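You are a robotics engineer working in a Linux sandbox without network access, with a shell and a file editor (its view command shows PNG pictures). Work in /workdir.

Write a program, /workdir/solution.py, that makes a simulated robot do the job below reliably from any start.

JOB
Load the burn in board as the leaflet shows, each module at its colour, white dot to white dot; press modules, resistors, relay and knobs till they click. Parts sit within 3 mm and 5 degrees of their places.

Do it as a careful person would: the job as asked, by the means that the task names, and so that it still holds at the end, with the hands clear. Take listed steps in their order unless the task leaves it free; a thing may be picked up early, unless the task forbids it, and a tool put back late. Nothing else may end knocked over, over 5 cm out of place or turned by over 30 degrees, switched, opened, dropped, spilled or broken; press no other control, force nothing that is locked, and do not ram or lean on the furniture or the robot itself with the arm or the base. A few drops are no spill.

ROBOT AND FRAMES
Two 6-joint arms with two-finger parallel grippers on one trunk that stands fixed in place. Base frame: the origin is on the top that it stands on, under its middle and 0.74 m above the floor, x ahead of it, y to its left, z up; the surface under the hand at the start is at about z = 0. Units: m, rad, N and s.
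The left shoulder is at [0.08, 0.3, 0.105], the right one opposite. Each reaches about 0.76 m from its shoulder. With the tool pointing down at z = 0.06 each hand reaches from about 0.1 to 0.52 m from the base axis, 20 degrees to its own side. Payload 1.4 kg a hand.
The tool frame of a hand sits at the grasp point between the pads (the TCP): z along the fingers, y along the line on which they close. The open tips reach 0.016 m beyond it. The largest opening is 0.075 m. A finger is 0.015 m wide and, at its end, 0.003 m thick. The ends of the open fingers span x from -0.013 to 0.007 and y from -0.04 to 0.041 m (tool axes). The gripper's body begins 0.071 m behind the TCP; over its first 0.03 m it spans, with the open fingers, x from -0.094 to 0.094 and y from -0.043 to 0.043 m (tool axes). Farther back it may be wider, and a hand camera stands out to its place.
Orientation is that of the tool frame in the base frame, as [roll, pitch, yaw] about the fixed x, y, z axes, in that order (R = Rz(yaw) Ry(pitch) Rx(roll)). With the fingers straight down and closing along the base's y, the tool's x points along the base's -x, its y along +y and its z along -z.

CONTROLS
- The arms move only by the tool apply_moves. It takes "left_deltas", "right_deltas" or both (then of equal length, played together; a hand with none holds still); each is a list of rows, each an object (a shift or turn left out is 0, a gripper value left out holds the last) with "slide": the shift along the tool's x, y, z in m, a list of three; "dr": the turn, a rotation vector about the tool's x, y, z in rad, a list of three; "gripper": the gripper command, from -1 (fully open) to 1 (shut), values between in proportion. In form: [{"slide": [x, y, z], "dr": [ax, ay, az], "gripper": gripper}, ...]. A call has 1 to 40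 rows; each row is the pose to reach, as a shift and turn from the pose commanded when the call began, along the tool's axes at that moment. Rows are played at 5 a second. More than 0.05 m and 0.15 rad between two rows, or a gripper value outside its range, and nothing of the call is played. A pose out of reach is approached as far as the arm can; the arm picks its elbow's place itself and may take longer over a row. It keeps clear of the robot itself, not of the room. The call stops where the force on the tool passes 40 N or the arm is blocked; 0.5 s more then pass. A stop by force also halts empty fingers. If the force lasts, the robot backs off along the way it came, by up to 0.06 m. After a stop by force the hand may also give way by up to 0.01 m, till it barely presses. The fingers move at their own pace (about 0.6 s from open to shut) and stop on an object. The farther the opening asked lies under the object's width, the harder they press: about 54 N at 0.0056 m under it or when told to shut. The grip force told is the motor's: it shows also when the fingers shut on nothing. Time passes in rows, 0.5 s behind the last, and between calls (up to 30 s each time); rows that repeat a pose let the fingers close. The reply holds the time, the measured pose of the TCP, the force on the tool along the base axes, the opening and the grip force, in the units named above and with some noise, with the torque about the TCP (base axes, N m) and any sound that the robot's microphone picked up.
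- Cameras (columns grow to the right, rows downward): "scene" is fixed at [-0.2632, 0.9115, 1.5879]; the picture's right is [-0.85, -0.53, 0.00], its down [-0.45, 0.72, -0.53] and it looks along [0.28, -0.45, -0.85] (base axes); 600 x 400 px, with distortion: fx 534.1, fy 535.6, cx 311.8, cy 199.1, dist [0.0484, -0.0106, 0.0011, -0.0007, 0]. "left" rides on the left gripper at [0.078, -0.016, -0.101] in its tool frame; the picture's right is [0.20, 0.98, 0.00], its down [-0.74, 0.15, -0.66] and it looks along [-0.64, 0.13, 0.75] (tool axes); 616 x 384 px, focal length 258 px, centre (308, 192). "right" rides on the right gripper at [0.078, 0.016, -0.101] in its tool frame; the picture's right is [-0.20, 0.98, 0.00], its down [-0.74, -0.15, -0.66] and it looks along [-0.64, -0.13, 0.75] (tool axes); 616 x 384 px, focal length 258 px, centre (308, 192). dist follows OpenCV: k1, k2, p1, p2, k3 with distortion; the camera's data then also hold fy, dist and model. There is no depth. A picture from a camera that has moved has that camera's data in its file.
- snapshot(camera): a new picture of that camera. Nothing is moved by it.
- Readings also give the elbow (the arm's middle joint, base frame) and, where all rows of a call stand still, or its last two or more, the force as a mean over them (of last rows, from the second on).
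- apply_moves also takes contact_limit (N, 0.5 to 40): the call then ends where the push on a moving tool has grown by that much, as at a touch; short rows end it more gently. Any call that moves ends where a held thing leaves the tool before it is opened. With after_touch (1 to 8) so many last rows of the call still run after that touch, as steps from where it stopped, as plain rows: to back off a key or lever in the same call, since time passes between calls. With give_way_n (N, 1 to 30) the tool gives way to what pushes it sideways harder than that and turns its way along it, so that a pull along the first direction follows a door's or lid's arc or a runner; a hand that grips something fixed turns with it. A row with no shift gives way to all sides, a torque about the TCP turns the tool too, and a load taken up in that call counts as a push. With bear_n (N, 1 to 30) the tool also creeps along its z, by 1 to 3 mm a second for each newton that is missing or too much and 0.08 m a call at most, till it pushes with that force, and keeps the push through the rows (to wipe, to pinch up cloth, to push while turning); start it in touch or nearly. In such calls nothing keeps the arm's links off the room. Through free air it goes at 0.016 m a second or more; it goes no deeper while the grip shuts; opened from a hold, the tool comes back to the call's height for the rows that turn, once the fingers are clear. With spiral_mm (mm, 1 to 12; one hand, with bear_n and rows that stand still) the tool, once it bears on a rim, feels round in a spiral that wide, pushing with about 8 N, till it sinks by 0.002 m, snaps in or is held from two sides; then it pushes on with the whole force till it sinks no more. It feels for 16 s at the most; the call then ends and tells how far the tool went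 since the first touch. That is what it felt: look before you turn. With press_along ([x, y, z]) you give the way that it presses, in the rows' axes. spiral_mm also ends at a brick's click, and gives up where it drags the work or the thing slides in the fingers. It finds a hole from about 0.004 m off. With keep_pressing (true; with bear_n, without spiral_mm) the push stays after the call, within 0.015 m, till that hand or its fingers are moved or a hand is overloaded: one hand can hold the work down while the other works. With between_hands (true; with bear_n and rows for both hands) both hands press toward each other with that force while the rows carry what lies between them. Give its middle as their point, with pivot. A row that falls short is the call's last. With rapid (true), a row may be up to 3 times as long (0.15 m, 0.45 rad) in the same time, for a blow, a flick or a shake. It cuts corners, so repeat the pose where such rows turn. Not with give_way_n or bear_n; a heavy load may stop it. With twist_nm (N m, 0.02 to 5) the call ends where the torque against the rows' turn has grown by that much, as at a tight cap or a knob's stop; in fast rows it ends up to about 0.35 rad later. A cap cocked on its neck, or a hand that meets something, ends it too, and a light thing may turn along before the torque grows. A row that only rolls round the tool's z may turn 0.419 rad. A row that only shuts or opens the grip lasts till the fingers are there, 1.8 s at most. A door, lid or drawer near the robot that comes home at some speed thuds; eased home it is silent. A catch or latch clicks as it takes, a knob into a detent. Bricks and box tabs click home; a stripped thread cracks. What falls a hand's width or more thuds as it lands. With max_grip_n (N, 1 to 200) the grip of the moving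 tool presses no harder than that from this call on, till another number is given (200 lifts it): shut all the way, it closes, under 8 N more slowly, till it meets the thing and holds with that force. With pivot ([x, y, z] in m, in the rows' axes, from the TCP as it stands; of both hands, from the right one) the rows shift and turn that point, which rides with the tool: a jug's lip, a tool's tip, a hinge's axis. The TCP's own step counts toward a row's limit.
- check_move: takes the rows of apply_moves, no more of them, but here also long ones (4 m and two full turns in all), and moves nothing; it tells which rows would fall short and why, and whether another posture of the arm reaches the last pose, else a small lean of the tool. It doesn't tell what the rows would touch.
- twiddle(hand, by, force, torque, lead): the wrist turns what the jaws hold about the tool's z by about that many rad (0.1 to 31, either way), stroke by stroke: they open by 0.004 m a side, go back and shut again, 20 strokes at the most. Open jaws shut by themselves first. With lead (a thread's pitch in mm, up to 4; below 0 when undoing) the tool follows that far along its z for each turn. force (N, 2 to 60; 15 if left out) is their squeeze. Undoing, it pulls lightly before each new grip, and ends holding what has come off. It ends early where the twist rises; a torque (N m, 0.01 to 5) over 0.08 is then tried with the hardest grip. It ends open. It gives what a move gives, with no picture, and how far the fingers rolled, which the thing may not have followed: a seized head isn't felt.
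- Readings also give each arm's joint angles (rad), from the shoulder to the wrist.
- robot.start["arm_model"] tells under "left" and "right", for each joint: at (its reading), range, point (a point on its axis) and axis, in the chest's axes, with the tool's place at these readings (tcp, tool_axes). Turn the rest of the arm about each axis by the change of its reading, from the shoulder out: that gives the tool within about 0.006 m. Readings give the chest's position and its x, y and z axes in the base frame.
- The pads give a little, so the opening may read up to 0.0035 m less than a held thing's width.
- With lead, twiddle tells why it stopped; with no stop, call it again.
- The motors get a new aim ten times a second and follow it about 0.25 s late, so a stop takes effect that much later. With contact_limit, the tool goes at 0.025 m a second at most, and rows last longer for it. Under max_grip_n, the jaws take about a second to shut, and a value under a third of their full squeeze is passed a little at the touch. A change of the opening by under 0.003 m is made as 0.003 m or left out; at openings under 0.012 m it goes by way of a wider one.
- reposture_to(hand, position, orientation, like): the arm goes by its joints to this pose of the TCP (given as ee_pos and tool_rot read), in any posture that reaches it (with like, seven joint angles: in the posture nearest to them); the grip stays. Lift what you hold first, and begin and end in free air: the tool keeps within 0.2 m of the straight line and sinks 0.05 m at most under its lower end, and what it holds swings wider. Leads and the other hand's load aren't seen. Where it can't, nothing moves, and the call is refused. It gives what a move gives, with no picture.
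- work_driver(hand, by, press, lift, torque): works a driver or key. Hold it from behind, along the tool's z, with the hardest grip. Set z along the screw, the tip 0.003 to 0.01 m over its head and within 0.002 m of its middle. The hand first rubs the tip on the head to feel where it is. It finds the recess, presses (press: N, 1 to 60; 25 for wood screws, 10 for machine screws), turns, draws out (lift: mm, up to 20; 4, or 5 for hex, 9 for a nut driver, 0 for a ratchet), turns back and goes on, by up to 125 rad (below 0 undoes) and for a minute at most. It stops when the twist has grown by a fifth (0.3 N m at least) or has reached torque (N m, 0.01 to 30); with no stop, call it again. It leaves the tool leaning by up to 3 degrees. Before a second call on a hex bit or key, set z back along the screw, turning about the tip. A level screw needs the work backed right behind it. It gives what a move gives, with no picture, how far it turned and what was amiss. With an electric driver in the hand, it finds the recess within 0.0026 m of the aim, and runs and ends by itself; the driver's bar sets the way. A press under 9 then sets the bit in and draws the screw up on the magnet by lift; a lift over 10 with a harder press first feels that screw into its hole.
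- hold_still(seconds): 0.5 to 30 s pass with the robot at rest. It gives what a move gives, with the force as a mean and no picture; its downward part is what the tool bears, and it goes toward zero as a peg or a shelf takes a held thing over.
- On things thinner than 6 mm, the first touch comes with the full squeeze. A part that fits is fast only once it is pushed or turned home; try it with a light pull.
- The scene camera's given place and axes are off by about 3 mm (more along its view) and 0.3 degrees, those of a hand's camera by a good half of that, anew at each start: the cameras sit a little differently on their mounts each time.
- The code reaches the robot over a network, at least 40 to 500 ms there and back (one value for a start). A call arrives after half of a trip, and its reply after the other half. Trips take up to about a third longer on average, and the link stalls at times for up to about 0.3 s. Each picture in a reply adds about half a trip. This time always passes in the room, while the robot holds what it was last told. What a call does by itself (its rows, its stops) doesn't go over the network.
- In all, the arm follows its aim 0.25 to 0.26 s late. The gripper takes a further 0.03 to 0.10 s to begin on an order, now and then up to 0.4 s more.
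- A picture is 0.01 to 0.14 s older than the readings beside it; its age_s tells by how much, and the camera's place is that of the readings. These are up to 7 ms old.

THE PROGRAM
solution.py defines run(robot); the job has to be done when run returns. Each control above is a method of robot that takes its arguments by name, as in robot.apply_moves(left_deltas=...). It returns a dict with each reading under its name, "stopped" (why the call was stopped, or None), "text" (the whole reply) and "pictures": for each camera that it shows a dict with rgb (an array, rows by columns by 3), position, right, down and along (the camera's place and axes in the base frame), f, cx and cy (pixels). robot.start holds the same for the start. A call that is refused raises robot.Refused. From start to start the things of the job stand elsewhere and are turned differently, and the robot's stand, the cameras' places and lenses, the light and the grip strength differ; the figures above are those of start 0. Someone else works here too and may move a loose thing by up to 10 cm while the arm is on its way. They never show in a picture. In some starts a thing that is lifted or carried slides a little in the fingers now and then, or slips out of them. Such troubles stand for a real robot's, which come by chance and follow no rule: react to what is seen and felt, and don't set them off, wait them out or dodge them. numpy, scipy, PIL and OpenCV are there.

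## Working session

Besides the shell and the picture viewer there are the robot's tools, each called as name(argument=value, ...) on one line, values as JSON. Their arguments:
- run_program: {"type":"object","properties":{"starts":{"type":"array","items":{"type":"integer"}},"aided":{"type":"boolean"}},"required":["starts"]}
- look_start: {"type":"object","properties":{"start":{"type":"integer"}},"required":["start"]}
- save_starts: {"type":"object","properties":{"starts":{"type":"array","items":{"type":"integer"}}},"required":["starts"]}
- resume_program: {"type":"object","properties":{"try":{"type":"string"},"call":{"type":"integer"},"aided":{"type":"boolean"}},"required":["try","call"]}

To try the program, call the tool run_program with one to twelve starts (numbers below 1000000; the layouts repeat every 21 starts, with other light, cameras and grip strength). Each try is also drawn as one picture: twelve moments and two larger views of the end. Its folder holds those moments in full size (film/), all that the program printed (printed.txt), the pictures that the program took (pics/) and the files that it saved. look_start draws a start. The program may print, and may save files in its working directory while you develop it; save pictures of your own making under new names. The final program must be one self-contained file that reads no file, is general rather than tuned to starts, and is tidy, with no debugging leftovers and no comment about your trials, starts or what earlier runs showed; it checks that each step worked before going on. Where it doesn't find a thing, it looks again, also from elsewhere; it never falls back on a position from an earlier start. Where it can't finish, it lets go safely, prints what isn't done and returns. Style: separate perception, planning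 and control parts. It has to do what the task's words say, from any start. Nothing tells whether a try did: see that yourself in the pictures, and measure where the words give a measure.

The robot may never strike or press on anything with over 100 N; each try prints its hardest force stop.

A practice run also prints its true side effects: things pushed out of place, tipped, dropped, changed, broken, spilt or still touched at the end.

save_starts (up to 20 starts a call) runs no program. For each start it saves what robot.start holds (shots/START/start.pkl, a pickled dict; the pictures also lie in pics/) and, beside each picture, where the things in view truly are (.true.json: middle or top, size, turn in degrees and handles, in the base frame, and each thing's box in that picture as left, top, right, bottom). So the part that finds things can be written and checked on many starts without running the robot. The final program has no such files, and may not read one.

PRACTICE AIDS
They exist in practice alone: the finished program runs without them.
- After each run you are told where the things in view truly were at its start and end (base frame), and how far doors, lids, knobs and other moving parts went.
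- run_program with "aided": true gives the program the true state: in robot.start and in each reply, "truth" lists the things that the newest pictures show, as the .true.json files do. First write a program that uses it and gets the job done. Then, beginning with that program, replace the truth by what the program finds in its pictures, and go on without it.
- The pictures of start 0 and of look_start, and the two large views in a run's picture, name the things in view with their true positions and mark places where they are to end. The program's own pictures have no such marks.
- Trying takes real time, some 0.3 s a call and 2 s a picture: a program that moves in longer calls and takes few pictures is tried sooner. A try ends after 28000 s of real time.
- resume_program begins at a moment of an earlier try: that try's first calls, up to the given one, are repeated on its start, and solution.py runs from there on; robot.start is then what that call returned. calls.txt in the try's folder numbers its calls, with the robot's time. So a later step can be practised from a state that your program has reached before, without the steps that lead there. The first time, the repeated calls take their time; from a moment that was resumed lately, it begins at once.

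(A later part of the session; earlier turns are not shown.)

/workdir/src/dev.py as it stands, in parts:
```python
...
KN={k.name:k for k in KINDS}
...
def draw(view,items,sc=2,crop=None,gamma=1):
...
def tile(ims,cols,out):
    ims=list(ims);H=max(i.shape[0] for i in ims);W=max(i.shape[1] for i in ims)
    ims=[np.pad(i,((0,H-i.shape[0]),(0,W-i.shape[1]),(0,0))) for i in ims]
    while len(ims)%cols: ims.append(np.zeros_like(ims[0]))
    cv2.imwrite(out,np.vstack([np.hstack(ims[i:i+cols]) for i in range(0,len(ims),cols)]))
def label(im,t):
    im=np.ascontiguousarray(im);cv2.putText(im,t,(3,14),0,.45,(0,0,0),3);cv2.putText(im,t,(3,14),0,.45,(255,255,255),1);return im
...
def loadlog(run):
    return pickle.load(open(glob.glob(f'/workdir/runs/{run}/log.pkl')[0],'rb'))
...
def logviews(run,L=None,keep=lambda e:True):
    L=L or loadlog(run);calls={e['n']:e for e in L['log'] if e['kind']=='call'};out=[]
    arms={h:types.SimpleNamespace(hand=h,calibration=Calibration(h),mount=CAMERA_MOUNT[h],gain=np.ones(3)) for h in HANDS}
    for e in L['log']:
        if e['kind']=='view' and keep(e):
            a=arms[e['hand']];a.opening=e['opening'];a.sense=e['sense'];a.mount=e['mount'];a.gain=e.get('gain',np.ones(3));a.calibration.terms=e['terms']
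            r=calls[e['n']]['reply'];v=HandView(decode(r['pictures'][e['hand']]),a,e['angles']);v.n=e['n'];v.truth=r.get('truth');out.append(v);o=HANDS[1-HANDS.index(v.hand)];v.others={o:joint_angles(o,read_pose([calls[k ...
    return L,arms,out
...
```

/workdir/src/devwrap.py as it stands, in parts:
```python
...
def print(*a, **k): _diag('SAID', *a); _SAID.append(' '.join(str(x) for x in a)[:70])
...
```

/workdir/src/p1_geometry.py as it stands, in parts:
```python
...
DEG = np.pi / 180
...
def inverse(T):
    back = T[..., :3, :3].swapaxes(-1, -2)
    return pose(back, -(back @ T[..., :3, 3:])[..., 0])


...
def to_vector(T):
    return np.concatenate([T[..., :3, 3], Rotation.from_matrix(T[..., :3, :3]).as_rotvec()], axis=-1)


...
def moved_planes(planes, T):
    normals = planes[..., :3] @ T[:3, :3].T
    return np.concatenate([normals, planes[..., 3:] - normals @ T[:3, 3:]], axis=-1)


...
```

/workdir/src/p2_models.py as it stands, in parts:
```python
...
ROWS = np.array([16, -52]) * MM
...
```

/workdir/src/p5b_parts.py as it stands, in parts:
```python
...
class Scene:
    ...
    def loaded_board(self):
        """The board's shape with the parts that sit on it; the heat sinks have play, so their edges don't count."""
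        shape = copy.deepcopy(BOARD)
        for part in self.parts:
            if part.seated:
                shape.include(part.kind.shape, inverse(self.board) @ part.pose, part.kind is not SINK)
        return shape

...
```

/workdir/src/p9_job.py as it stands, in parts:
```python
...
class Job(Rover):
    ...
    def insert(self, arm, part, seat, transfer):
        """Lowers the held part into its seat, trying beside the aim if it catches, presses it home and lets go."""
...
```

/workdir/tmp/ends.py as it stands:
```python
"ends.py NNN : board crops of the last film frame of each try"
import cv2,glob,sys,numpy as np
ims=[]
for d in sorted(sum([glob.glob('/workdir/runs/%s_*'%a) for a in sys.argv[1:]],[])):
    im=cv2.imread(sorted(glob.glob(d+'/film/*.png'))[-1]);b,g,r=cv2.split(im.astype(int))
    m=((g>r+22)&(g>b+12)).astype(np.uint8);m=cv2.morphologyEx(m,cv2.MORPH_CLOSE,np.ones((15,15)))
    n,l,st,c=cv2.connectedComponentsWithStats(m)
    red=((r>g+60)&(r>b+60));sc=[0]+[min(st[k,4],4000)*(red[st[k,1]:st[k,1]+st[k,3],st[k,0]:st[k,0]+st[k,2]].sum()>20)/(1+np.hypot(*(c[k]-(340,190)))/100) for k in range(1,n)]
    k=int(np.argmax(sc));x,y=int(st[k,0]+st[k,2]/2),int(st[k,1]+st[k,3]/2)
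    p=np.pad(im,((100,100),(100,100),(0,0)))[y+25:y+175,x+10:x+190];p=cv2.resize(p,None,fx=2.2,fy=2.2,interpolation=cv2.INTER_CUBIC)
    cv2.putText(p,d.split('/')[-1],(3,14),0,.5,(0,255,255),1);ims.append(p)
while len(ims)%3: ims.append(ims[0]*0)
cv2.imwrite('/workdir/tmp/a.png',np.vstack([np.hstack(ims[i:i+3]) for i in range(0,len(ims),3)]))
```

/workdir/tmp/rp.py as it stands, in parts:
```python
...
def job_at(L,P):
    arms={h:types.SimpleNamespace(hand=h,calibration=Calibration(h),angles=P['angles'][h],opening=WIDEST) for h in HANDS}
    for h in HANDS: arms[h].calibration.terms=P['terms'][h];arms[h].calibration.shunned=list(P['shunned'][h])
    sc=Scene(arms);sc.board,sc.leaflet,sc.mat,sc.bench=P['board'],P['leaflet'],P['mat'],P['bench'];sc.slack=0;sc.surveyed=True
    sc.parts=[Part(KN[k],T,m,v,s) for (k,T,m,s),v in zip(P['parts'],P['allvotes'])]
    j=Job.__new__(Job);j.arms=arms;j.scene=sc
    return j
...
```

run_program(starts=[82,83,84,85,86,98])

```text
start 82: the program ran to its end; ended at 1847 s after 1061 calls; force stops 0; side effects: none; picture: runs/030_start82/film.png
truly, at the start (base frame, m): heat sink middle [0.379, -0.259, 0.011], turned -6.0 degrees; heat sink middle [0.176, -0.375, 0.011], turned 73.0 degrees; red hybrid module middle [0.348, 0.225, 0.015], turned -90.0 degrees; blue hybrid module middle [0.188, 0.032, 0.009], turned -169.0 degrees; blue hybrid module middle [0.411, 0.225, 0.015], turned 90.0 degrees; red hybrid module middle [0.427, 0.175, 0.015], turned 64.0 degrees; blue hybrid module middle [0.494, 0.105, 0.009], turned 146.0 degrees; red hybrid module middle [0.474, 0.225, 0.015], turned 90.0 degrees; blue hybrid module middle [0.25, 0.227, 0.014], turned 144.0 degrees; red hybrid module middle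 [0.348, 0.167, 0.015], turned -90.0 degrees; load resistor middle [0.419, 0.369, 0.006], turned 110.0 degrees; load resistor middle [0.417, 0.272, 0.012], turned 89.0 degrees; load resistor middle [0.503, 0.386, 0.006], turned 94.0 degrees; load resistor middle [0.497, -0.009, 0.006], turned 10.0 degrees; push knob middle [0.269, -0.363, 0.009], turned 109.0 degrees; push knob middle [0.346, -0.452, 0.009], turned 117.0 degrees
truly, at the end (base frame, m): heat sink middle [0.362, -0.031, 0.052], turned 90.0 degrees; heat sink middle [0.293, -0.031, 0.052], turned -90.0 degrees; red hybrid module middle [0.294, 0.042, 0.033], turned -90.0 degrees; blue hybrid module middle [0.294, -0.054, 0.032], turned -90.0 degrees; blue hybrid module middle [0.294, -0.006, 0.033], turned -90.0 degrees; red hybrid module middle [0.362, -0.102, 0.033], turned -90.0 degrees; blue hybrid module middle [0.362, -0.054, 0.033], turned -90.0 degrees; red hybrid module middle [0.362, -0.006, 0.033], turned -90.0 degrees; blue hybrid module middle [0.362, 0.042, 0.033], turned -90.0 degrees; red hybrid module middle [0.294, -0.102, 0.033], turned -90.0 degrees; load resistor middle [0.418, -0.006, 0.038], turned 90.0 degrees; load resistor middle [0.418, -0.054, 0.038], turned 90.0 degrees; load resistor middle [0.418, 0.042, 0.038], turned -90.0 degrees; load resistor middle [0.418, -0.102, 0.038], turned -90.0 degrees; push knob middle [0.362, -0.138, 0.056], turned 166.0 degrees; push knob middle [0.294, -0.138, 0.056], turned 163.0 degrees
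calls 1061 pics 143 sim 1847 cpu 137 {'moves': 29, 'tries': 36, 'taps': 1, 'searches': 0} said 1 ['the board is loaded'] []

start 83: the program ran to its end; ended at 1820 s after 868 calls; force stops 0; side effects: none; picture: runs/030_start83/film.png
truly, at the start (base frame, m): heat sink middle [0.389, -0.196, 0.011], turned 165.0 degrees; heat sink middle [0.316, -0.353, 0.011], turned -19.0 degrees; red hybrid module middle [0.357, 0.335, 0.015], turned -86.0 degrees; blue hybrid module middle [0.309, 0.268, 0.015], turned 174.0 degrees; blue hybrid module middle [0.419, 0.34, 0.015], turned 94.0 degrees; red hybrid module middle [0.423, 0.282, 0.015], turned -86.0 degrees; blue hybrid module middle [0.467, 0.205, 0.009], turned -147.0 degrees; red hybrid module middle [0.51, 0.319, 0.015], turned -94.0 degrees; blue hybrid module middle [0.217, 0.421, 0.009], turned 127.0 degrees; red hybrid module middle [0.361, 0.277, 0.015], turned -86.0 degrees; load resistor middle [0.155, 0.316, 0.006], turned -96.0 degrees; load resistor middle [0.574, 0.398, 0.006], turned -55.0 degrees; load resistor middle [0.477, 0.107, 0.006], turned -50.0 degrees; load resistor middle [0.59, 0.328, 0.006], turned 166.0 degrees; push knob middle [0.206, 0.073, 0.009], turned 166.0 degrees; push knob middle [0.429, -0.268, 0.009], turned 24.0 degrees
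truly, at the end (base frame, m): heat sink middle [0.362, 0.069, 0.052], turned -90.0 degrees; heat sink middle [0.293, 0.071, 0.052], turned 90.0 degrees; red hybrid module middle [0.294, 0.142, 0.033], turned -91.0 degrees; blue hybrid module middle [0.362, 0.046, 0.033], turned -91.0 degrees; blue hybrid module middle [0.294, 0.094, 0.033], turned -90.0 degrees; red hybrid module middle [0.362, -0.002, 0.033], turned -91.0 degrees; blue hybrid module middle [0.294, 0.046, 0.033], turned -90.0 degrees; red hybrid module middle [0.362, 0.094, 0.033], turned -91.0 degrees; blue hybrid module middle [0.362, 0.142, 0.033], turned -90.0 degrees; red hybrid module middle [0.294, -0.002, 0.033], turned -90.0 degrees; load resistor middle [0.418, 0.046, 0.038], turned -90.0 degrees; load resistor middle [0.418, 0.142, 0.038], turned -90.0 degrees; load resistor middle [0.418, -0.002, 0.038], turned 90.0 degrees; load resistor middle [0.418, 0.094, 0.038], turned 90.0 degrees; push knob middle [0.362, 0.178, 0.056], turned -157.0 degrees; push knob middle [0.362, -0.038, 0.056], turned -30.0 degrees
calls 868 pics 128 sim 1820 cpu 111 {'moves': 28, 'tries': 30, 'taps': 0, 'searches': 0} said 2 ['resistor 4: something may have come loose on the board', 'the board is loaded'] []

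start 84: the program ran to its end; ended at 1557 s after 811 calls; force stops 0; side effects: none; picture: runs/030_start84/film.png
truly, at the start (base frame, m): heat sink middle [0.271, -0.348, 0.011], turned -157.0 degrees; heat sink middle [0.442, -0.337, 0.011], turned -89.0 degrees; red hybrid module middle [0.348, 0.325, 0.015], turned -90.0 degrees; blue hybrid module middle [0.184, 0.153, 0.009], turned 128.0 degrees; blue hybrid module middle [0.411, 0.325, 0.015], turned 90.0 degrees; red hybrid module middle [0.411, 0.267, 0.015], turned -90.0 degrees; blue hybrid module middle [0.49, 0.243, 0.015], turned 8.0 degrees; red hybrid module middle [0.474, 0.325, 0.015], turned 90.0 degrees; blue hybrid module middle [0.208, 0.387, 0.009], turned -56.0 degrees; red hybrid module middle [0.3, 0.299, 0.015], turned 176.0 degrees; load resistor middle [0.561, 0.415, 0.006], turned -4.0 degrees; load resistor middle [0.361, 0.424, 0.009], turned 107.0 degrees; load resistor middle [0.212, 0.458, 0.006], turned 32.0 degrees; load resistor middle [0.382, 0.228, 0.01], turned -159.0 degrees; push knob middle [0.324, -0.217, 0.009], turned 124.0 degrees; push knob middle [0.338, -0.122, 0.009], turned 104.0 degrees
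truly, at the end (base frame, m): heat sink middle [0.293, 0.069, 0.052], turned -90.0 degrees; heat sink middle [0.362, 0.069, 0.052], turned 90.0 degrees; red hybrid module middle [0.294, 0.142, 0.033], turned -90.0 degrees; blue hybrid module middle [0.294, 0.046, 0.033], turned -90.0 degrees; blue hybrid module middle [0.294, 0.094, 0.033], turned -90.0 degrees; red hybrid module middle [0.294, -0.002, 0.033], turned -90.0 degrees; blue hybrid module middle [0.362, 0.046, 0.033], turned -90.0 degrees; red hybrid module middle [0.362, 0.094, 0.033], turned -90.0 degrees; blue hybrid module middle [0.362, 0.142, 0.033], turned -90.0 degrees; red hybrid module middle [0.362, -0.002, 0.033], turned -90.0 degrees; load resistor middle [0.418, 0.046, 0.038], turned -90.0 degrees; load resistor middle [0.418, 0.094, 0.038], turned 90.0 degrees; load resistor middle [0.418, 0.142, 0.038], turned -90.0 degrees; load resistor middle [0.418, -0.002, 0.038], turned -90.0 degrees; push knob middle [0.294, -0.038, 0.056], turned 153.0 degrees; push knob middle [0.294, 0.178, 0.056], turned -111.0 degrees
calls 811 pics 117 sim 1556 cpu 99 {'moves': 30, 'tries': 23, 'taps': 0, 'searches': 0} said 4 ['resistor 4: the left arm cannot reach there', 'relay 1: the part has slipped from the right hand', 'heat sink 1: no clear way for the right arm'] ['the board is loaded']

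start 85: the program ran to its end; ended at 1718 s after 880 calls; force stops 0; side effects: none; picture: runs/030_start85/film.png
truly, at the start (base frame, m): heat sink middle [0.357, -0.451, 0.011], turned -170.0 degrees; heat sink middle [0.373, -0.277, 0.011], turned -6.0 degrees; red hybrid module middle [0.34, 0.264, 0.015], turned -50.0 degrees; blue hybrid module middle [0.423, 0.32, 0.015], turned 118.0 degrees; red hybrid module middle [0.447, 0.204, 0.015], turned -69.0 degrees; blue hybrid module middle [0.494, 0.119, 0.009], turned -147.0 degrees; red hybrid module middle [0.482, 0.255, 0.015], turned 90.0 degrees; blue hybrid module middle [0.282, 0.271, 0.015], turned 17.0 degrees; red hybrid module middle [0.356, 0.198, 0.015], turned -90.0 degrees; load resistor middle [0.18, 0.029, 0.006], turned -60.0 degrees; load resistor middle [0.549, 0.263, 0.006], turned 58.0 degrees; load resistor middle [0.22, 0.103, 0.006], turned 97.0 degrees; load resistor middle [0.482, 0.384, 0.006], turned -146.0 degrees; push knob middle [0.609, -0.289, 0.009], turned 159.0 degrees; push knob middle [0.493, -0.082, 0.009], turned -173.0 degrees; push knob middle [0.452, -0.329, 0.009], turned 69.0 degrees
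truly, at the end (base frame, m): heat sink middle [0.294, -0.031, 0.052], turned -90.0 degrees; heat sink middle [0.362, -0.029, 0.052], turned 90.0 degrees; red hybrid module middle [0.294, 0.042, 0.033], turned -90.0 degrees; blue hybrid module middle [0.362, -0.054, 0.032], turned -89.0 degrees; blue hybrid module middle [0.362, 0.042, 0.033], turned -90.0 degrees; red hybrid module middle [0.294, -0.102, 0.033], turned -90.0 degrees; blue hybrid module middle [0.294, -0.054, 0.033], turned -90.0 degrees; red hybrid module middle [0.362, -0.006, 0.033], turned -90.0 degrees; blue hybrid module middle [0.294, -0.006, 0.033], turned -90.0 degrees; red hybrid module middle [0.362, -0.102, 0.033], turned -90.0 degrees; load resistor middle [0.418, -0.102, 0.038], turned -90.0 degrees; load resistor middle [0.418, -0.006, 0.038], turned 90.0 degrees; load resistor middle [0.418, -0.054, 0.038], turned 90.0 degrees; load resistor middle [0.418, 0.042, 0.038], turned 90.0 degrees; push knob middle [0.362, -0.138, 0.056], turned 132.0 degrees; push knob middle [0.362, 0.078, 0.056], turned 73.0 degrees
calls 880 pics 131 sim 1718 cpu 196 {'moves': 34, 'tries': 21, 'taps': 1, 'searches': 0} said 4 ['resistor 1: no clear way for the left arm', 'resistor 4: the resistor is not where it was', 'blue module 2: the blue module is not where it was'] ['the board is loaded']

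start 86: the program ran to its end; ended at 1544 s after 768 calls; force stops 0; side effects: none; picture: runs/030_start86/film.png
truly, at the start (base frame, m): heat sink middle [0.238, -0.203, 0.011], turned 177.0 degrees; heat sink middle [0.275, -0.317, 0.011], turned 179.0 degrees; red hybrid module middle [0.348, 0.225, 0.015], turned -90.0 degrees; blue hybrid module middle [0.244, 0.169, 0.013], turned 129.0 degrees; blue hybrid module middle [0.403, 0.217, 0.015], turned 108.0 degrees; red hybrid module middle [0.431, 0.155, 0.015], turned 69.0 degrees; blue hybrid module middle [0.47, 0.086, 0.009], turned -48.0 degrees; red hybrid module middle [0.52, 0.231, 0.012], turned -76.0 degrees; blue hybrid module middle [0.239, 0.234, 0.012], turned -100.0 degrees; red hybrid module middle [0.343, 0.132, 0.013], turned -154.0 degrees; load resistor middle [0.474, 0.355, 0.006], turned 180.0 degrees; load resistor middle [0.283, 0.366, 0.006], turned -6.0 degrees; load resistor middle [0.459, 0.217, 0.012], turned 71.0 degrees; load resistor middle [0.407, 0.359, 0.006], turned 177.0 degrees; push knob middle [0.316, -0.444, 0.009], turned 134.0 degrees; push knob middle [0.533, -0.324, 0.009], turned 53.0 degrees
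truly, at the end (base frame, m): heat sink middle [0.362, -0.031, 0.052], turned -90.0 degrees; heat sink middle [0.294, -0.029, 0.052], turned -90.0 degrees; red hybrid module middle [0.362, -0.006, 0.033], turned -90.0 degrees; blue hybrid module middle [0.362, -0.054, 0.033], turned -90.0 degrees; blue hybrid module middle [0.294, -0.006, 0.033], turned -90.0 degrees; red hybrid module middle [0.362, -0.102, 0.033], turned -90.0 degrees; blue hybrid module middle [0.294, -0.054, 0.033], turned -90.0 degrees; red hybrid module middle [0.294, 0.042, 0.033], turned -90.0 degrees; blue hybrid module middle [0.362, 0.042, 0.033], turned -89.0 degrees; red hybrid module middle [0.294, -0.102, 0.033], turned -90.0 degrees; load resistor middle [0.418, -0.054, 0.038], turned -89.0 degrees; load resistor middle [0.418, 0.042, 0.038], turned -90.0 degrees; load resistor middle [0.418, -0.102, 0.038], turned 90.0 degrees; load resistor middle [0.418, -0.006, 0.038], turned 90.0 degrees; push knob middle [0.294, -0.138, 0.056], turned -169.0 degrees; push knob middle [0.362, -0.138, 0.056], turned 125.0 degrees
calls 768 pics 112 sim 1544 cpu 104 {'moves': 27, 'tries': 20, 'taps': 3, 'searches': 0} said 3 ['blue module 1: the part has slipped from the left hand', 'heat sink 1: the heat sink is not where it was', 'the board is loaded'] []

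start 98: the program ran to its end; ended at 1307 s after 758 calls; force stops 0; side effects: none; picture: runs/030_start98/film.png
truly, at the start (base frame, m): heat sink middle [0.384, -0.213, 0.011], turned 0.0 degrees; heat sink middle [0.357, -0.316, 0.011], turned -8.0 degrees; red hybrid module middle [0.348, 0.225, 0.015], turned -90.0 degrees; blue hybrid module middle [0.411, 0.225, 0.015], turned 90.0 degrees; red hybrid module middle [0.411, 0.167, 0.015], turned -90.0 degrees; blue hybrid module middle [0.467, 0.179, 0.015], turned -90.0 degrees; red hybrid module middle [0.668, 0.262, 0.009], turned 108.0 degrees; blue hybrid module middle [0.285, 0.225, 0.015], turned -90.0 degrees; red hybrid module middle [0.348, 0.167, 0.015], turned -90.0 degrees; load resistor middle [0.189, 0.069, 0.006], turned 103.0 degrees; load resistor middle [0.528, 0.361, 0.006], turned -39.0 degrees; load resistor middle [0.369, 0.369, 0.006], turned -28.0 degrees; load resistor middle [0.486, 0.096, 0.006], turned -167.0 degrees; push knob middle [0.207, -0.37, 0.009], turned 76.0 degrees; push knob middle [0.19, -0.159, 0.009], turned 63.0 degrees; push knob middle [0.455, -0.38, 0.009], turned 5.0 degrees
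truly, at the end (base frame, m): heat sink middle [0.363, -0.031, 0.052], turned 90.0 degrees; heat sink middle [0.294, -0.03, 0.052], turned 90.0 degrees; red hybrid module middle [0.362, -0.006, 0.033], turned -90.0 degrees; blue hybrid module middle [0.294, -0.054, 0.033], turned -90.0 degrees; blue hybrid module middle [0.294, -0.006, 0.033], turned -90.0 degrees; red hybrid module middle [0.294, -0.102, 0.033], turned -90.0 degrees; blue hybrid module middle [0.362, -0.054, 0.033], turned -90.0 degrees; red hybrid module middle [0.294, 0.042, 0.033], turned -90.0 degrees; blue hybrid module middle [0.362, 0.042, 0.033], turned -90.0 degrees; red hybrid module middle [0.362, -0.102, 0.033], turned -90.0 degrees; load resistor middle [0.418, -0.102, 0.038], turned 90.0 degrees; load resistor middle [0.418, -0.006, 0.038], turned -90.0 degrees; load resistor middle [0.418, 0.042, 0.038], turned -90.0 degrees; load resistor middle [0.418, -0.054, 0.038], turned -90.0 degrees; push knob middle [0.294, 0.078, 0.056], turned -44.0 degrees; push knob middle [0.362, 0.078, 0.056], turned -80.0 degrees
calls 758 pics 109 sim 1307 cpu 105 {'moves': 28, 'tries': 20, 'taps': 0, 'searches': 0} said 2 ['red module 3: no clear way for the left arm', 'the board is loaded'] []
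```

```bash
cd /workdir && grep -H "MISSING\|SAID\|pop" runs/030_*/diag.txt | cut -c6-190; python tmp/ends.py 030; grep -c "lined up" runs/030_start82/diag.txt; grep -v "lined up\|down at" runs/030_start82/diag.txt | cut -c1-100 | awk '/clicked/{print}' | tr '\n' ';'
```

```text
030_start82/diag.txt:1061 SAID the board is loaded
030_start83/diag.txt:242    call apply_moves {'heard': 'pop'}
030_start83/diag.txt:244 SAID resistor 4: something may have come loose on the board
030_start83/diag.txt:868 SAID the board is loaded
030_start84/diag.txt:203 SAID resistor 4: the left arm cannot reach there
030_start84/diag.txt:320 SAID relay 1: the part has slipped from the right hand
030_start84/diag.txt:587 SAID heat sink 1: no clear way for the right arm
030_start84/diag.txt:811 SAID the board is loaded
030_start85/diag.txt:66 SAID resistor 1: no clear way for the left arm
030_start85/diag.txt:280 SAID resistor 4: the resistor is not where it was
030_start85/diag.txt:450 SAID blue module 2: the blue module is not where it was
030_start85/diag.txt:580    call apply_moves {'heard': 'pop'}
030_start85/diag.txt:880 SAID the board is loaded
030_start86/diag.txt:339 SAID blue module 1: the part has slipped from the left hand
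030_start86/diag.txt:589 SAID heat sink 1: the heat sink is not where it was
030_start86/diag.txt:768 SAID the board is loaded
030_start98/diag.txt:435 SAID red module 3: no clear way for the left arm
030_start98/diag.txt:758 SAID the board is loaded
36
102 resistor 1: clicked 1 home 1;158 resistor 2: clicked 1 home 1;207 resistor 3: clicked 1 home 1;252 resistor 4: clicked 1 home 1;286 relay 1: clicked 1 home 1;326 blue module 1: clicked 0 home 1;366 red module 1: clicked 1 home 1;406 blue module 2: clicked 1 home 1;448 red module 2: clicked 1 home 1;478 red module 3: clicked 1 home 1;509 blue module 3: clicked 1 home 1;537 blue module 4: clicked 1 home 1;571 red module 4: clicked 1 home 1;851 heat sink 1: clicked 0 home 1 B0.75/699 s0.86+0.8;922 heat sink 2: clicked 0 home 1 B0.76/572 s0.85+0.7;956 knob 1: clicked 1 home 1;977 knob 2: clicked 1 home 1;1026 knob 3: clicked 1 home 1;1054 knob 4: clicked 1 home 1;
```

View /workdir/tmp/a.png

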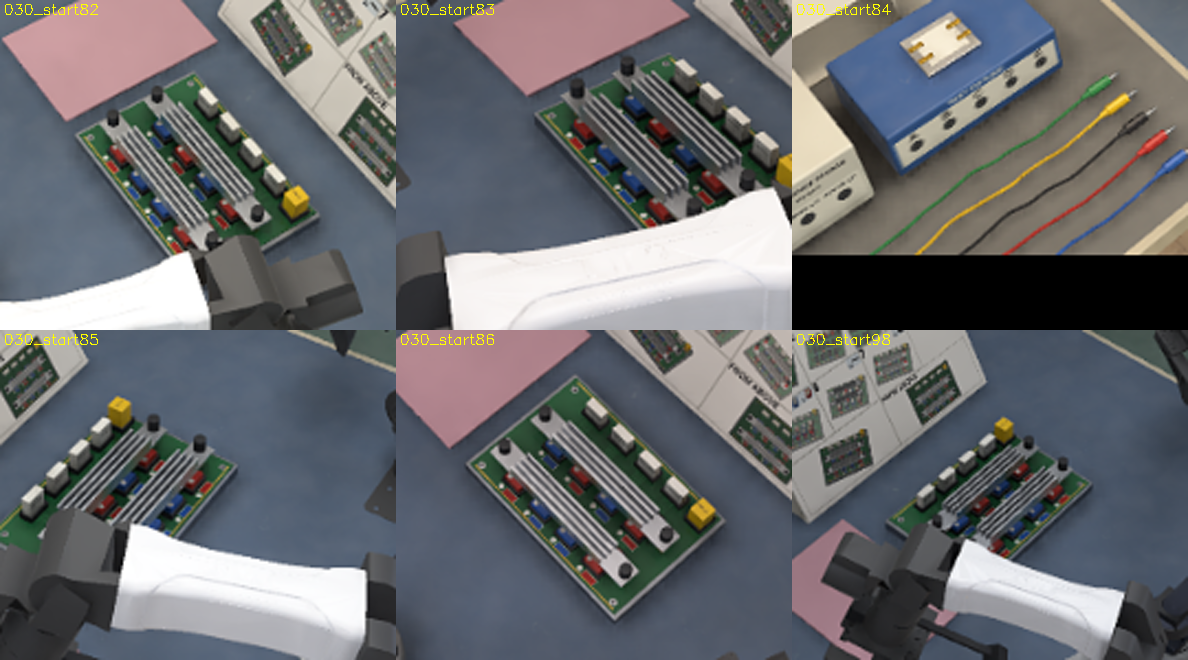

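```bash
cd /workdir && awk '$1>=205 && $1<=290' runs/030_start83/diag.txt | cut -c1-150; echo; awk '$1>=545 && $1<=610' runs/030_start85/diag.txt | cut -c1-150; echo; awk '$1>=571 && $1<=925' runs/030_start82/diag.txt | cut -c1-150
cat > tmp/insp.py <<'E'
import sys,cv2,os,glob,numpy as np
ims=[]
for d in sorted(glob.glob(f'/workdir/runs/{sys.argv[1]}_*')):
    fs=sorted([f for f in os.listdir(d+'/pics') if f.endswith('png')],key=lambda f:int(f.split('_')[0]))
    for f in fs[-2:]:
        im=cv2.rotate(cv2.imread(d+'/pics/'+f),cv2.ROTATE_180)[90:384,70:546].copy();im=cv2.resize(im,None,fx=.84,fy=.84,interpolation=cv2.INTER_AREA);cv2.putText(im,d.split('/')[-1]+' '+f,(2,12),0,.45,(0,255,255),1);ims.append(im)
n=4
while len(ims)%n: ims.append(ims[0]*0)
cv2.imwrite('/workdir/tmp/a.png',np.vstack([np.hstack(ims[i:i+n]) for i in range(0,len(ims),n)]))
E
python tmp/insp.py 030
```

```text
207   down at 0.295 0.375 h0.93+0.5
214  pick resistor left at 0.292 0.378 0.012 tilt 30>50 w28 cost 3.6 final 0 l0.99+1.0
219   down at 0.185 -0.055 h0.66+0.9
228  pick resistor left at 0.184 -0.056 0.015 tilt 10>10 w28 cost 1.8 final 1 l0.73+0.9
238   lined up held moved 0.8mm 0.6deg, board off 2.1mm h0.82+0.7 B0.82/574 h0.80+0.7 B0.80/523
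242    call apply_moves {'heard': 'pop'}
242   pressed 1 steps
244   lined up h0.82+0.6 B0.79/527
244 SAID resistor 4: something may have come loose on the board
250   down at 0.480 0.140 h0.85+0.6
256 inspected in 6 calls B0.87/1186 B0.84/1184
264  pick resistor left at 0.479 0.141 0.013 tilt 20>20 w28 cost 1.8 final 1 l0.71+0.9
275   lined up held moved 1.1mm 0.1deg, board off 1.9mm h0.77+0.8 B0.80/542 h0.82+0.7 B0.78/489
279   pressed 1 steps
281 resistor 4: clicked 1 home 1

554   lined up held moved 1.7mm 0.8deg, board off 0.8mm h0.72+0.3 B0.79/767 h0.76+0.3 B0.75/675
559   pressed 2 steps
561 red module 2: clicked 1 home 1
568  pick red module left at 0.353 0.249 0.013 tilt 0>0 w40 cost 2.0 final 1 l0.81+0.5 l0.82+0.5
575   lined up held moved 0.7mm 2.1deg, board off 1.1mm h0.67+0.3 B0.66/564 h0.69+0.4 B0.65/522
580    call apply_moves {'heard': 'pop'}
580   pressed 2 steps
582 red module 3: clicked 1 home 1
588 inspected in 6 calls B0.74/1282 B0.81/1337
596  pick blue module left at 0.295 0.259 0.014 tilt 0>0 w40 cost 2.0 final 1 l0.88+0.4

571 red module 4: clicked 1 home 1
577 inspected in 6 calls B0.83/1590 B0.76/1490
583  pick heat sink right at 0.379 -0.269 0.009 tilt 4>5 w30 cost 1.4 final 1 l0.89+0.8
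600   lined up held moved 1.1mm 0.3deg, board off 1.5mm h0.75+0.5 B0.77/720 h0.74+0.6 B0.77/682
612   lined up held moved 0.2mm 0.4deg, board off 1.1mm h0.76+0.7 B0.78/683
633   lined up held moved 0.3mm 0.6deg, board off 1.8mm h0.75+0.6 B0.77/672 h0.76+0.6 B0.77/687
646   lined up held moved 0.2mm 0.9deg, board off 1.0mm h0.77+0.6 B0.77/684
667   lined up held moved 0.2mm 0.3deg, board off 1.3mm h0.77+0.6 B0.77/670 h0.76+0.6 B0.76/694
680   lined up held moved 0.3mm 1.1deg, board off 0.9mm h0.76+0.6 B0.77/695
701   lined up held moved 0.9mm 0.6deg, board off 0.9mm h0.77+0.5 B0.75/652 h0.78+0.6 B0.75/674
730   lined up held moved 0.2mm 0.7deg, board off 0.9mm h0.77+0.5 B0.75/671 h0.77+0.6 B0.75/668 h0.77+0.6 B0.75/675
750   lined up held moved 0.5mm 1.0deg, board off 1.4mm h0.76+0.4 B0.73/641 h0.76+0.5 B0.74/664
763   lined up held moved 0.3mm 0.6deg, board off 0.9mm h0.76+0.5 B0.74/665
789   lined up held moved 0.3mm 0.4deg, board off 1.9mm h0.77+0.5 B0.74/649 h0.76+0.5 B0.73/646 h0.76+0.5 B0.73/649
802   lined up held moved 0.1mm 0.4deg, board off 0.9mm h0.76+0.5 B0.73/640
823   lined up held moved 0.2mm 0.7deg, board off 0.7mm h0.75+0.5 B0.74/634 h0.75+0.5 B0.72/635
844   lined up held moved 0.1mm 0.7deg, board off 1.1mm h0.74+0.5 B0.73/640 h0.76+0.6 B0.74/650
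851 heat sink 1: clicked 0 home 1 B0.75/699 s0.86+0.8
858  pick heat sink right at 0.164 -0.383 0.011 tilt 5>5 w30 cost 1.5 final 1 l0.84+0.8
876   lined up held moved 0.9mm 1.2deg, board off 1.9mm h0.77+0.7 B0.74/518 h0.77+0.7 B0.78/504
889   lined up held moved 0.1mm 0.1deg, board off 2.4mm h0.76+0.6 B0.76/495
902   lined up held moved 0.3mm 0.4deg, board off 2.1mm h0.77+0.7 B0.76/504
915   lined up held moved 0.1mm 0.0deg, board off 1.9mm h0.79+0.7 B0.76/483
922 heat sink 2: clicked 0 home 1 B0.76/572 s0.85+0.7
```

View /workdir/tmp/a.png

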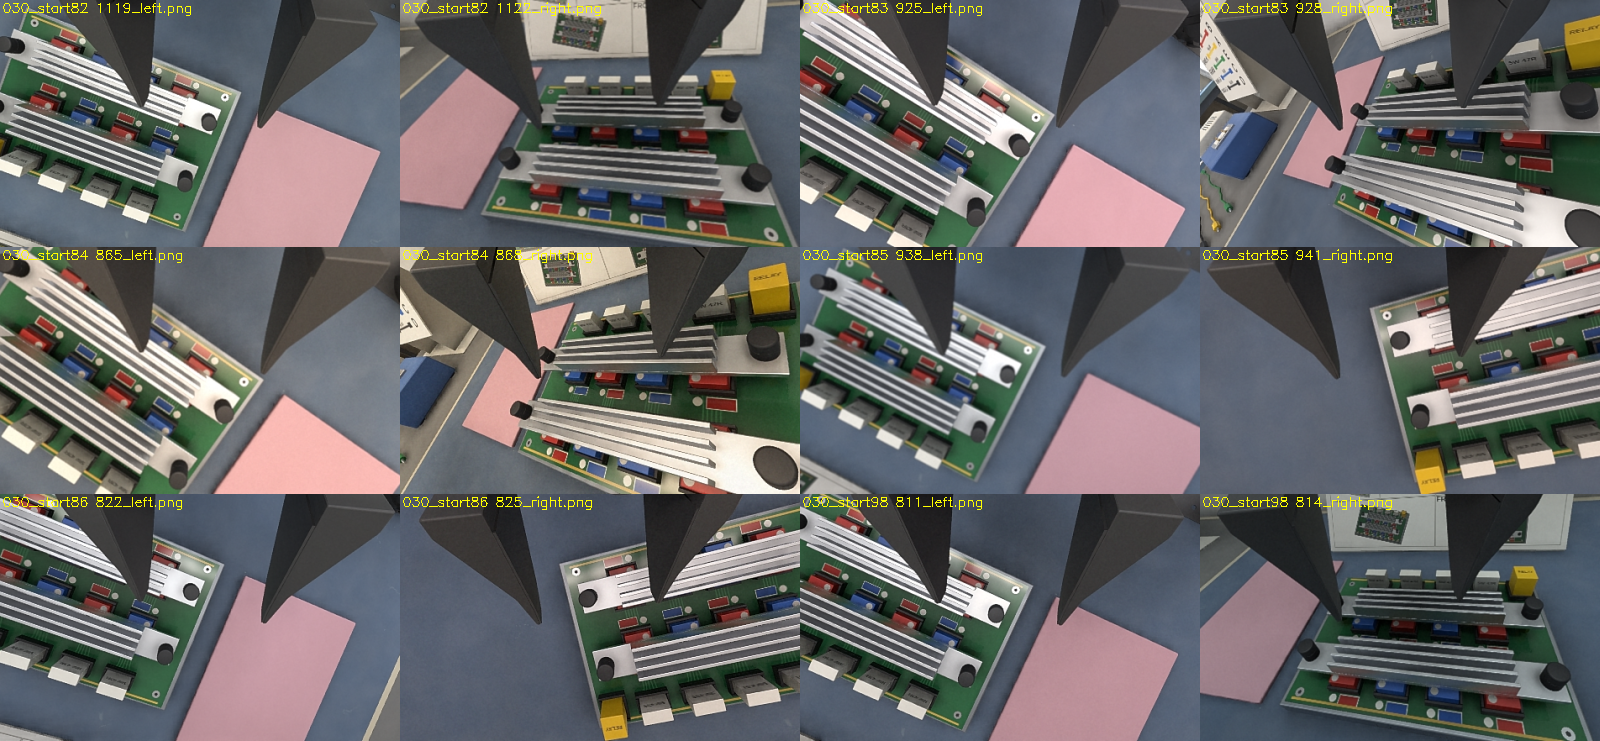

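```bash
cd /workdir && cat > tmp/sd.py <<'E'
import sys;sys.path.insert(0,'/workdir/src');sys.path.insert(0,'/workdir/tmp')
from rp import *
L=loadlog(sys.argv[1]);a,b=int(sys.argv[2]),int(sys.argv[3]);only=sys.argv[4:]
C={e['n']:e for e in L['log'] if e['kind']=='call'}
for e in L['log']:
    if e['kind']=='send' and a<=e['n']<=b and (not only or e['by'] in only): print(e['n'],e['by'],(e['tool'][:3,3]*1e3).round(1),e['force'],round(e['opening']*1e3,1),C[e['n']]['reply'].get('heard',''))
E
python tmp/sd.py 030_start85 575 582; python tmp/sd.py 030_start83 238 243; python tmp/sd.py 030_start82 596 925 ease_to | awk 'NR%2==1'; python tmp/sd.py 030_start82 596 616
```

```text
576 follow [297.7  29.7  46.2] [0.6, -1.1, 2.7] 39.0 
577 ease_to [297.8  29.9  45.6] [1.6, -2.0, 9.0] 39.0 
578 ease_to [298.2  30.5  45. ] [-0.7, -2.2, 16.2] 39.0 
579 ease_to [297.7  30.7  43.7] [0.6, -2.4, 23.0] 39.0 snap
580 ease_to [297.9  30.5  44.2] [0.1, 0.0, 4.8] 39.0 pop
581 set_fingers [297.8  30.7  44. ] [-0.2, 0.1, 4.1] 46.0 snap
582 follow [297.5  31.2  75.2] [-0.7, 0.1, -1.7] 46.0 
238 nudge [414.8   0.4  51.5] [-1.4, 0.9, -1.1] 27.0 
239 follow [415.5   0.3  45.5] [4.7, -2.5, 7.0] 27.0 
240 ease_to [415.6   0.1  45.4] [2.9, -0.9, 11.4] 27.0 
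241 ease_to [415.7   0.9  42. ] [1.6, -0.8, 17.8] 27.0 snap
242 ease_to [415.8   0.5  42.7] [-1.0, 2.5, 1.6] 27.0 pop
243 follow [414.9  -0.2  51.1] [0.6, -1.3, -1.9] 27.0 
603 ease_to [361.5 -40.8  74.5] [0.7, 4.0, 15.1] 29.7 
615 ease_to [361.9 -40.3  74.5] [0.4, 3.6, 15.1] 29.7 
636 ease_to [362.8 -38.4  74.3] [1.3, 1.5, 13.6] 29.7 
649 ease_to [360.8 -39.4  74. ] [1.1, 3.8, 16.4] 29.7 
670 ease_to [364.  -38.3  74. ] [0.0, 1.9, 15.3] 29.7 
683 ease_to [359.8 -37.5  73.5] [1.1, 1.6, 15.9] 29.7 
704 ease_to [363.2 -37.8  73.8] [-0.2, 0.6, 14.7] 29.7 
733 ease_to [360.5 -38.4  72.9] [-0.3, 0.9, 13.5] 29.7 
753 ease_to [363.  -37.1  73.7] [1.2, 2.5, 16.5] 29.7 
766 ease_to [362.7 -40.6  73.1] [0.0, 0.7, 15.2] 29.7 
792 ease_to [360.1 -40.5  73.5] [1.1, 2.3, 15.2] 29.7 
805 ease_to [359.3 -38.7  73. ] [0.5, 0.6, 15.7] 29.7 
826 ease_to [360.7 -36.3  73. ] [1.0, 2.2, 15.6] 29.7 
847 ease_to [363.1 -35.1  59.2] [3.7, 4.3, 6.9] 29.7 
879 ease_to [295.4 -37.2  73.3] [0.6, 2.4, 14.7] 29.8 
892 ease_to [296.1 -36.5  72.9] [1.8, 4.8, 16.8] 29.8 
905 ease_to [294.7 -37.4  72.8] [-0.4, 3.4, 16.0] 29.8 
918 ease_to [295.1 -32.8  57.9] [-1.2, 1.7, 8.3] 29.8 
596 nudge [362.8 -38.2  79.3] [1.3, 0.6, -2.2] 29.7 
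597 nudge [363.2 -38.1  80.3] [1.8, 3.1, -0.9] 29.7 
598 nudge [363.4 -38.1  79.6] [-1.7, -0.8, -1.4] 29.7 
599 nudge [363.3 -37.9  79.4] [0.0, 0.6, -1.2] 29.7 
600 nudge [361.9 -39.3  80. ] [1.1, 0.3, -2.4] 29.7 
601 follow [362.1 -40.9  76.9] [4.7, 4.2, 4.2] 29.7 
602 follow [361.2 -41.   74.9] [1.4, 3.6, 11.2] 29.7 
603 ease_to [361.5 -40.8  74.5] [0.7, 4.0, 15.1] 29.7 
604 ease_to [361.4 -40.9  75.1] [0.1, 2.8, 9.6] 29.7 
605 follow [361.2 -38.2  77.9] [-4.7, -2.7, -4.4] 29.7 
607 nudge [361.5 -38.2  79.1] [0.8, 1.1, -2.2] 29.7 
608 nudge [361.5 -38.2  78.8] [-0.2, 0.1, -2.3] 29.7 
609 nudge [362.7 -39.3  79. ] [-1.4, -1.0, -1.8] 29.7 
610 nudge [361.4 -37.3  79.1] [-1.1, -1.2, -1.9] 29.7 
611 nudge [361.7 -37.6  78.7] [-0.1, -0.3, -0.8] 29.7 
612 nudge [362.5 -38.5  78.9] [-0.1, 0.1, -1.0] 29.7 
613 follow [361.1 -39.   76.3] [3.9, 3.9, 5.5] 29.7 
614 follow [361.8 -40.6  74.8] [1.4, 4.0, 11.5] 29.7 
615 ease_to [361.9 -40.3  74.5] [0.4, 3.6, 15.1] 29.7 
616 ease_to [362.  -40.2  74.9] [-1.5, 1.4, 10.0] 29.7 
```

```bash
cd /workdir && cat > tmp/sk.py <<'E'
import sys;sys.path.insert(0,'/workdir/src');sys.path.insert(0,'/workdir/tmp')
from rp import *
run=sys.argv[1];L=loadlog(run);ims=[]
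for n0 in map(int,sys.argv[2:]):
    n=[e['n'] for e in L['log'] if e['kind']=='fit' and e['f']=='fit_held' and e['n']<=n0][-1]
    P=[e for e in L['log'] if e['kind']=='plan' and e['n']<=n][-1]
    _,_,(v,)=logviews('',L,lambda x:x['n']==n);j=job_at(None,P)
    h,b=[e for e in L['log'] if e['kind']=='fit' and e['n']==n][:2]
    bl=moved_planes(KN[h['what']].shape.planes,h['pose'])
    ims.append(label(draw(v,[(KN[h['what']].shape,h['pose']),(j.scene.loaded_board(),b['pose'],(255,0,255),bl)],2.5),str(n)))
    print(n,(inverse(b['pose'])@h['pose'])[:3,3]*1e3,to_vector(inverse(b['pose'])@h['pose'])[3:]/DEG,(v.mount@h['pose'])[:3,3]*1e3)
tile(ims,1,'/workdir/tmp/a.png')
E
python tmp/sk.py 030_start82 612
```

```text
606 [-0.4858 14.9162 48.9713] [-0.4364 -0.1276 -0.0367] [ 0.9413 -0.18    9.3229]
```

View /workdir/tmp/a.png

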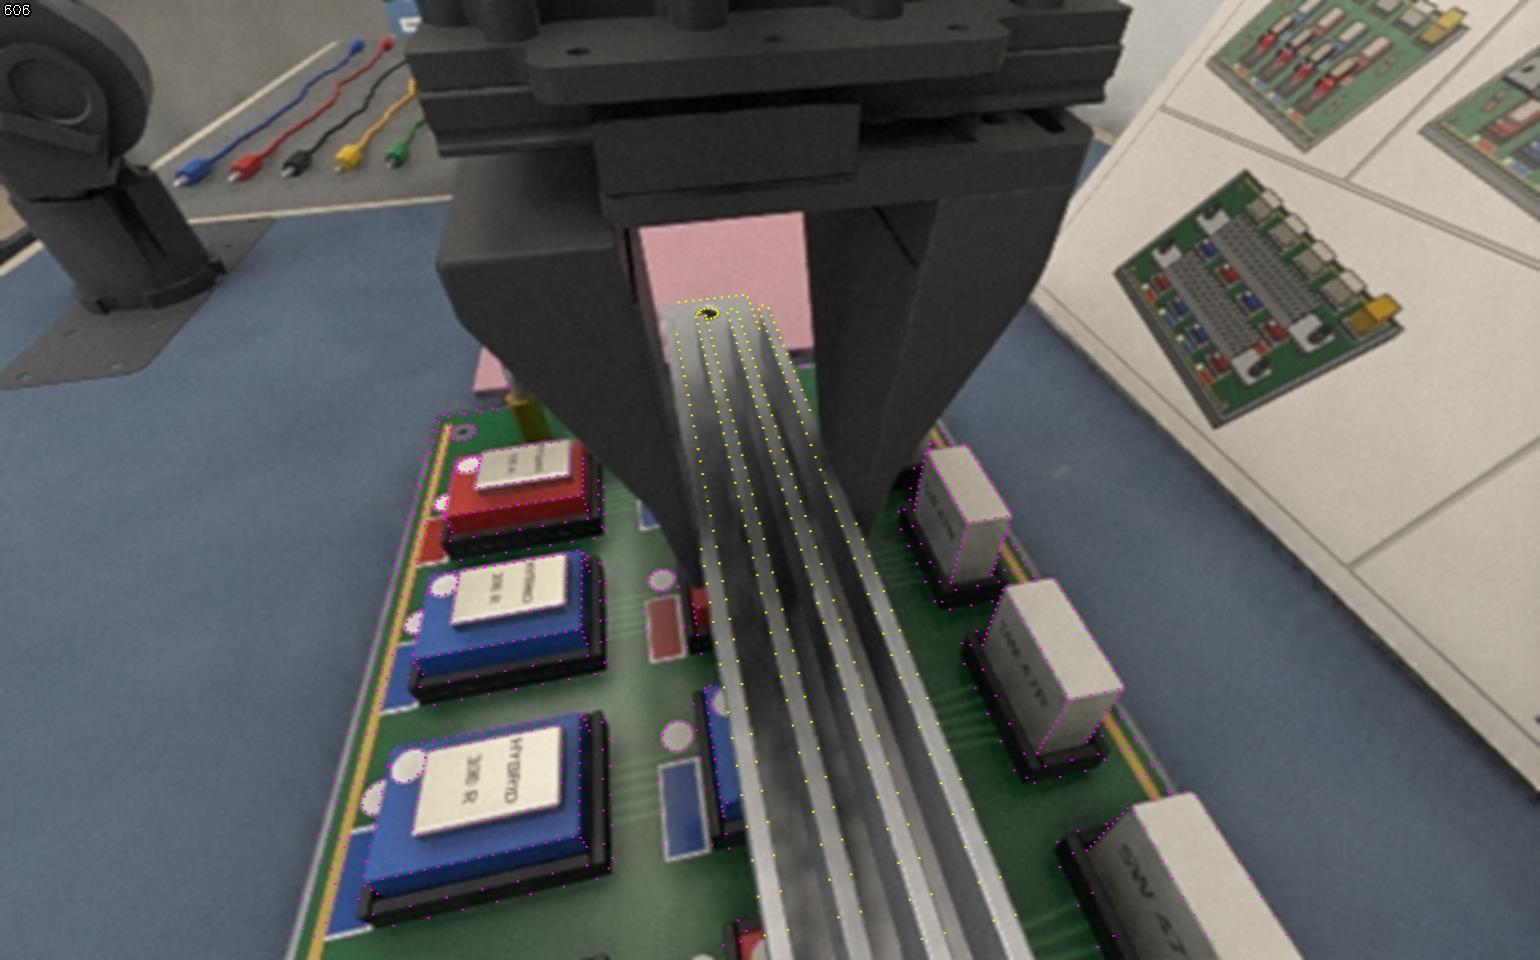

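```bash
cd /workdir && cat > tmp/sks.py <<'E'
import sys;sys.path.insert(0,'/workdir/src');sys.path.insert(0,'/workdir/tmp')
from rp import *
for run in sys.argv[1:]:
    L=loadlog(run);out=[];cur=None
    for e in L['log']:
        if e['kind']=='plan': cur=None
        if e['kind']=='fit' and e['f']=='fit_held': h=e
        if e['kind']=='view': V=e
        if e['kind']=='fit' and e['f']=='fit_loaded_board' and h['n']==e['n'] and h['what']=='heat sink':
            if cur is None: cur=[];out.append(cur)
            held=V['mount']@h['pose'];board=e['camera']@e['pose']
        if e['kind']=='send' and cur is not None and e['by']=='ease_to' and (not cur or cur[-1][0]!=e['n']-1):
            T=inverse(board)@e['tool']@held;p=T[:3,3];p[1]-=min(ROWS,key=lambda y:abs(y-p[1]));cur.append((e['n'],*(p*1e3).round(1)))
    for c in out:
        if c: print(run[4:],len(c),' '.join('(%.1f %.1f)'%x[1:3] for x in c[:-1][:6]),'-> %.1f %.1f z%.0f'%c[-1][1:])
E
python tmp/sks.py $(ls runs | grep -E "^(018|022|029|030)")
```

```text
start15 1  -> 0.1 -0.8 z30
start15 1  -> 0.8 0.0 z32
start42 2 (0.8 -0.6) -> 1.6 -1.5 z30
start42 1  -> 1.2 -1.1 z30
start43 1  -> -0.0 -0.4 z29
start43 1  -> -2.3 0.6 z29
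start48 1  -> -0.8 -0.8 z31
start48 1  -> -0.2 -1.8 z30
start49 1  -> -0.5 0.1 z31
start49 1  -> -1.1 -0.1 z30
start50 1  -> 0.3 0.0 z31
start50 1  -> -1.7 0.8 z30
start59 1  -> -0.5 -0.5 z32
start59 1  -> -0.4 0.1 z30
start60 1  -> 0.6 -1.1 z30
start60 14 (-2.0 0.6) (0.7 -0.6) (0.1 0.5) (-1.3 -0.4) (-0.0 1.1) (-1.2 -1.3) -> -0.4 0.6 z45
start60 1  -> -1.7 0.2 z31
start61 1  -> -0.3 -0.7 z29
start61 1  -> -2.7 1.1 z30
start63 1  -> 1.6 -2.7 z29
start63 4 (1.5 -2.6) (2.0 -0.2) (3.5 -1.8) -> 0.6 -0.8 z30
start64 1  -> 0.3 -0.5 z30
start64 1  -> -1.2 0.1 z30
start65 4 (0.5 -0.5) (0.3 -0.2) (2.5 -1.9) -> -2.4 0.4 z31
start65 1  -> -0.8 -0.4 z32
start77 1  -> 0.3 -0.5 z29
start77 1  -> -1.3 0.7 z30
start82 14 (2.5 -1.2) (1.9 -0.1) (0.8 0.0) (0.7 -1.5) (0.7 1.2) (-0.7 -2.6) -> -1.9 0.5 z31
start82 4 (0.8 0.7) (-1.5 0.9) (0.4 0.9) -> -4.5 0.7 z30
start83 8 (4.5 -1.1) (1.1 -0.2) (2.8 -1.1) (0.2 -1.2) (1.9 -0.1) (0.3 -1.8) -> -0.2 0.6 z32
start83 1  -> 0.2 -0.9 z32
start84 1  -> 1.1 -0.4 z32
start84 2 (0.5 -1.9) -> -0.2 -0.9 z30
start85 1  -> -0.2 -0.5 z30
start85 1  -> -1.8 0.1 z30
start86 1  -> -0.3 -0.2 z30
start86 1  -> 0.5 -0.1 z30
start98 1  -> -0.6 -0.2 z29
start98 1  -> -0.7 0.2 z30
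```

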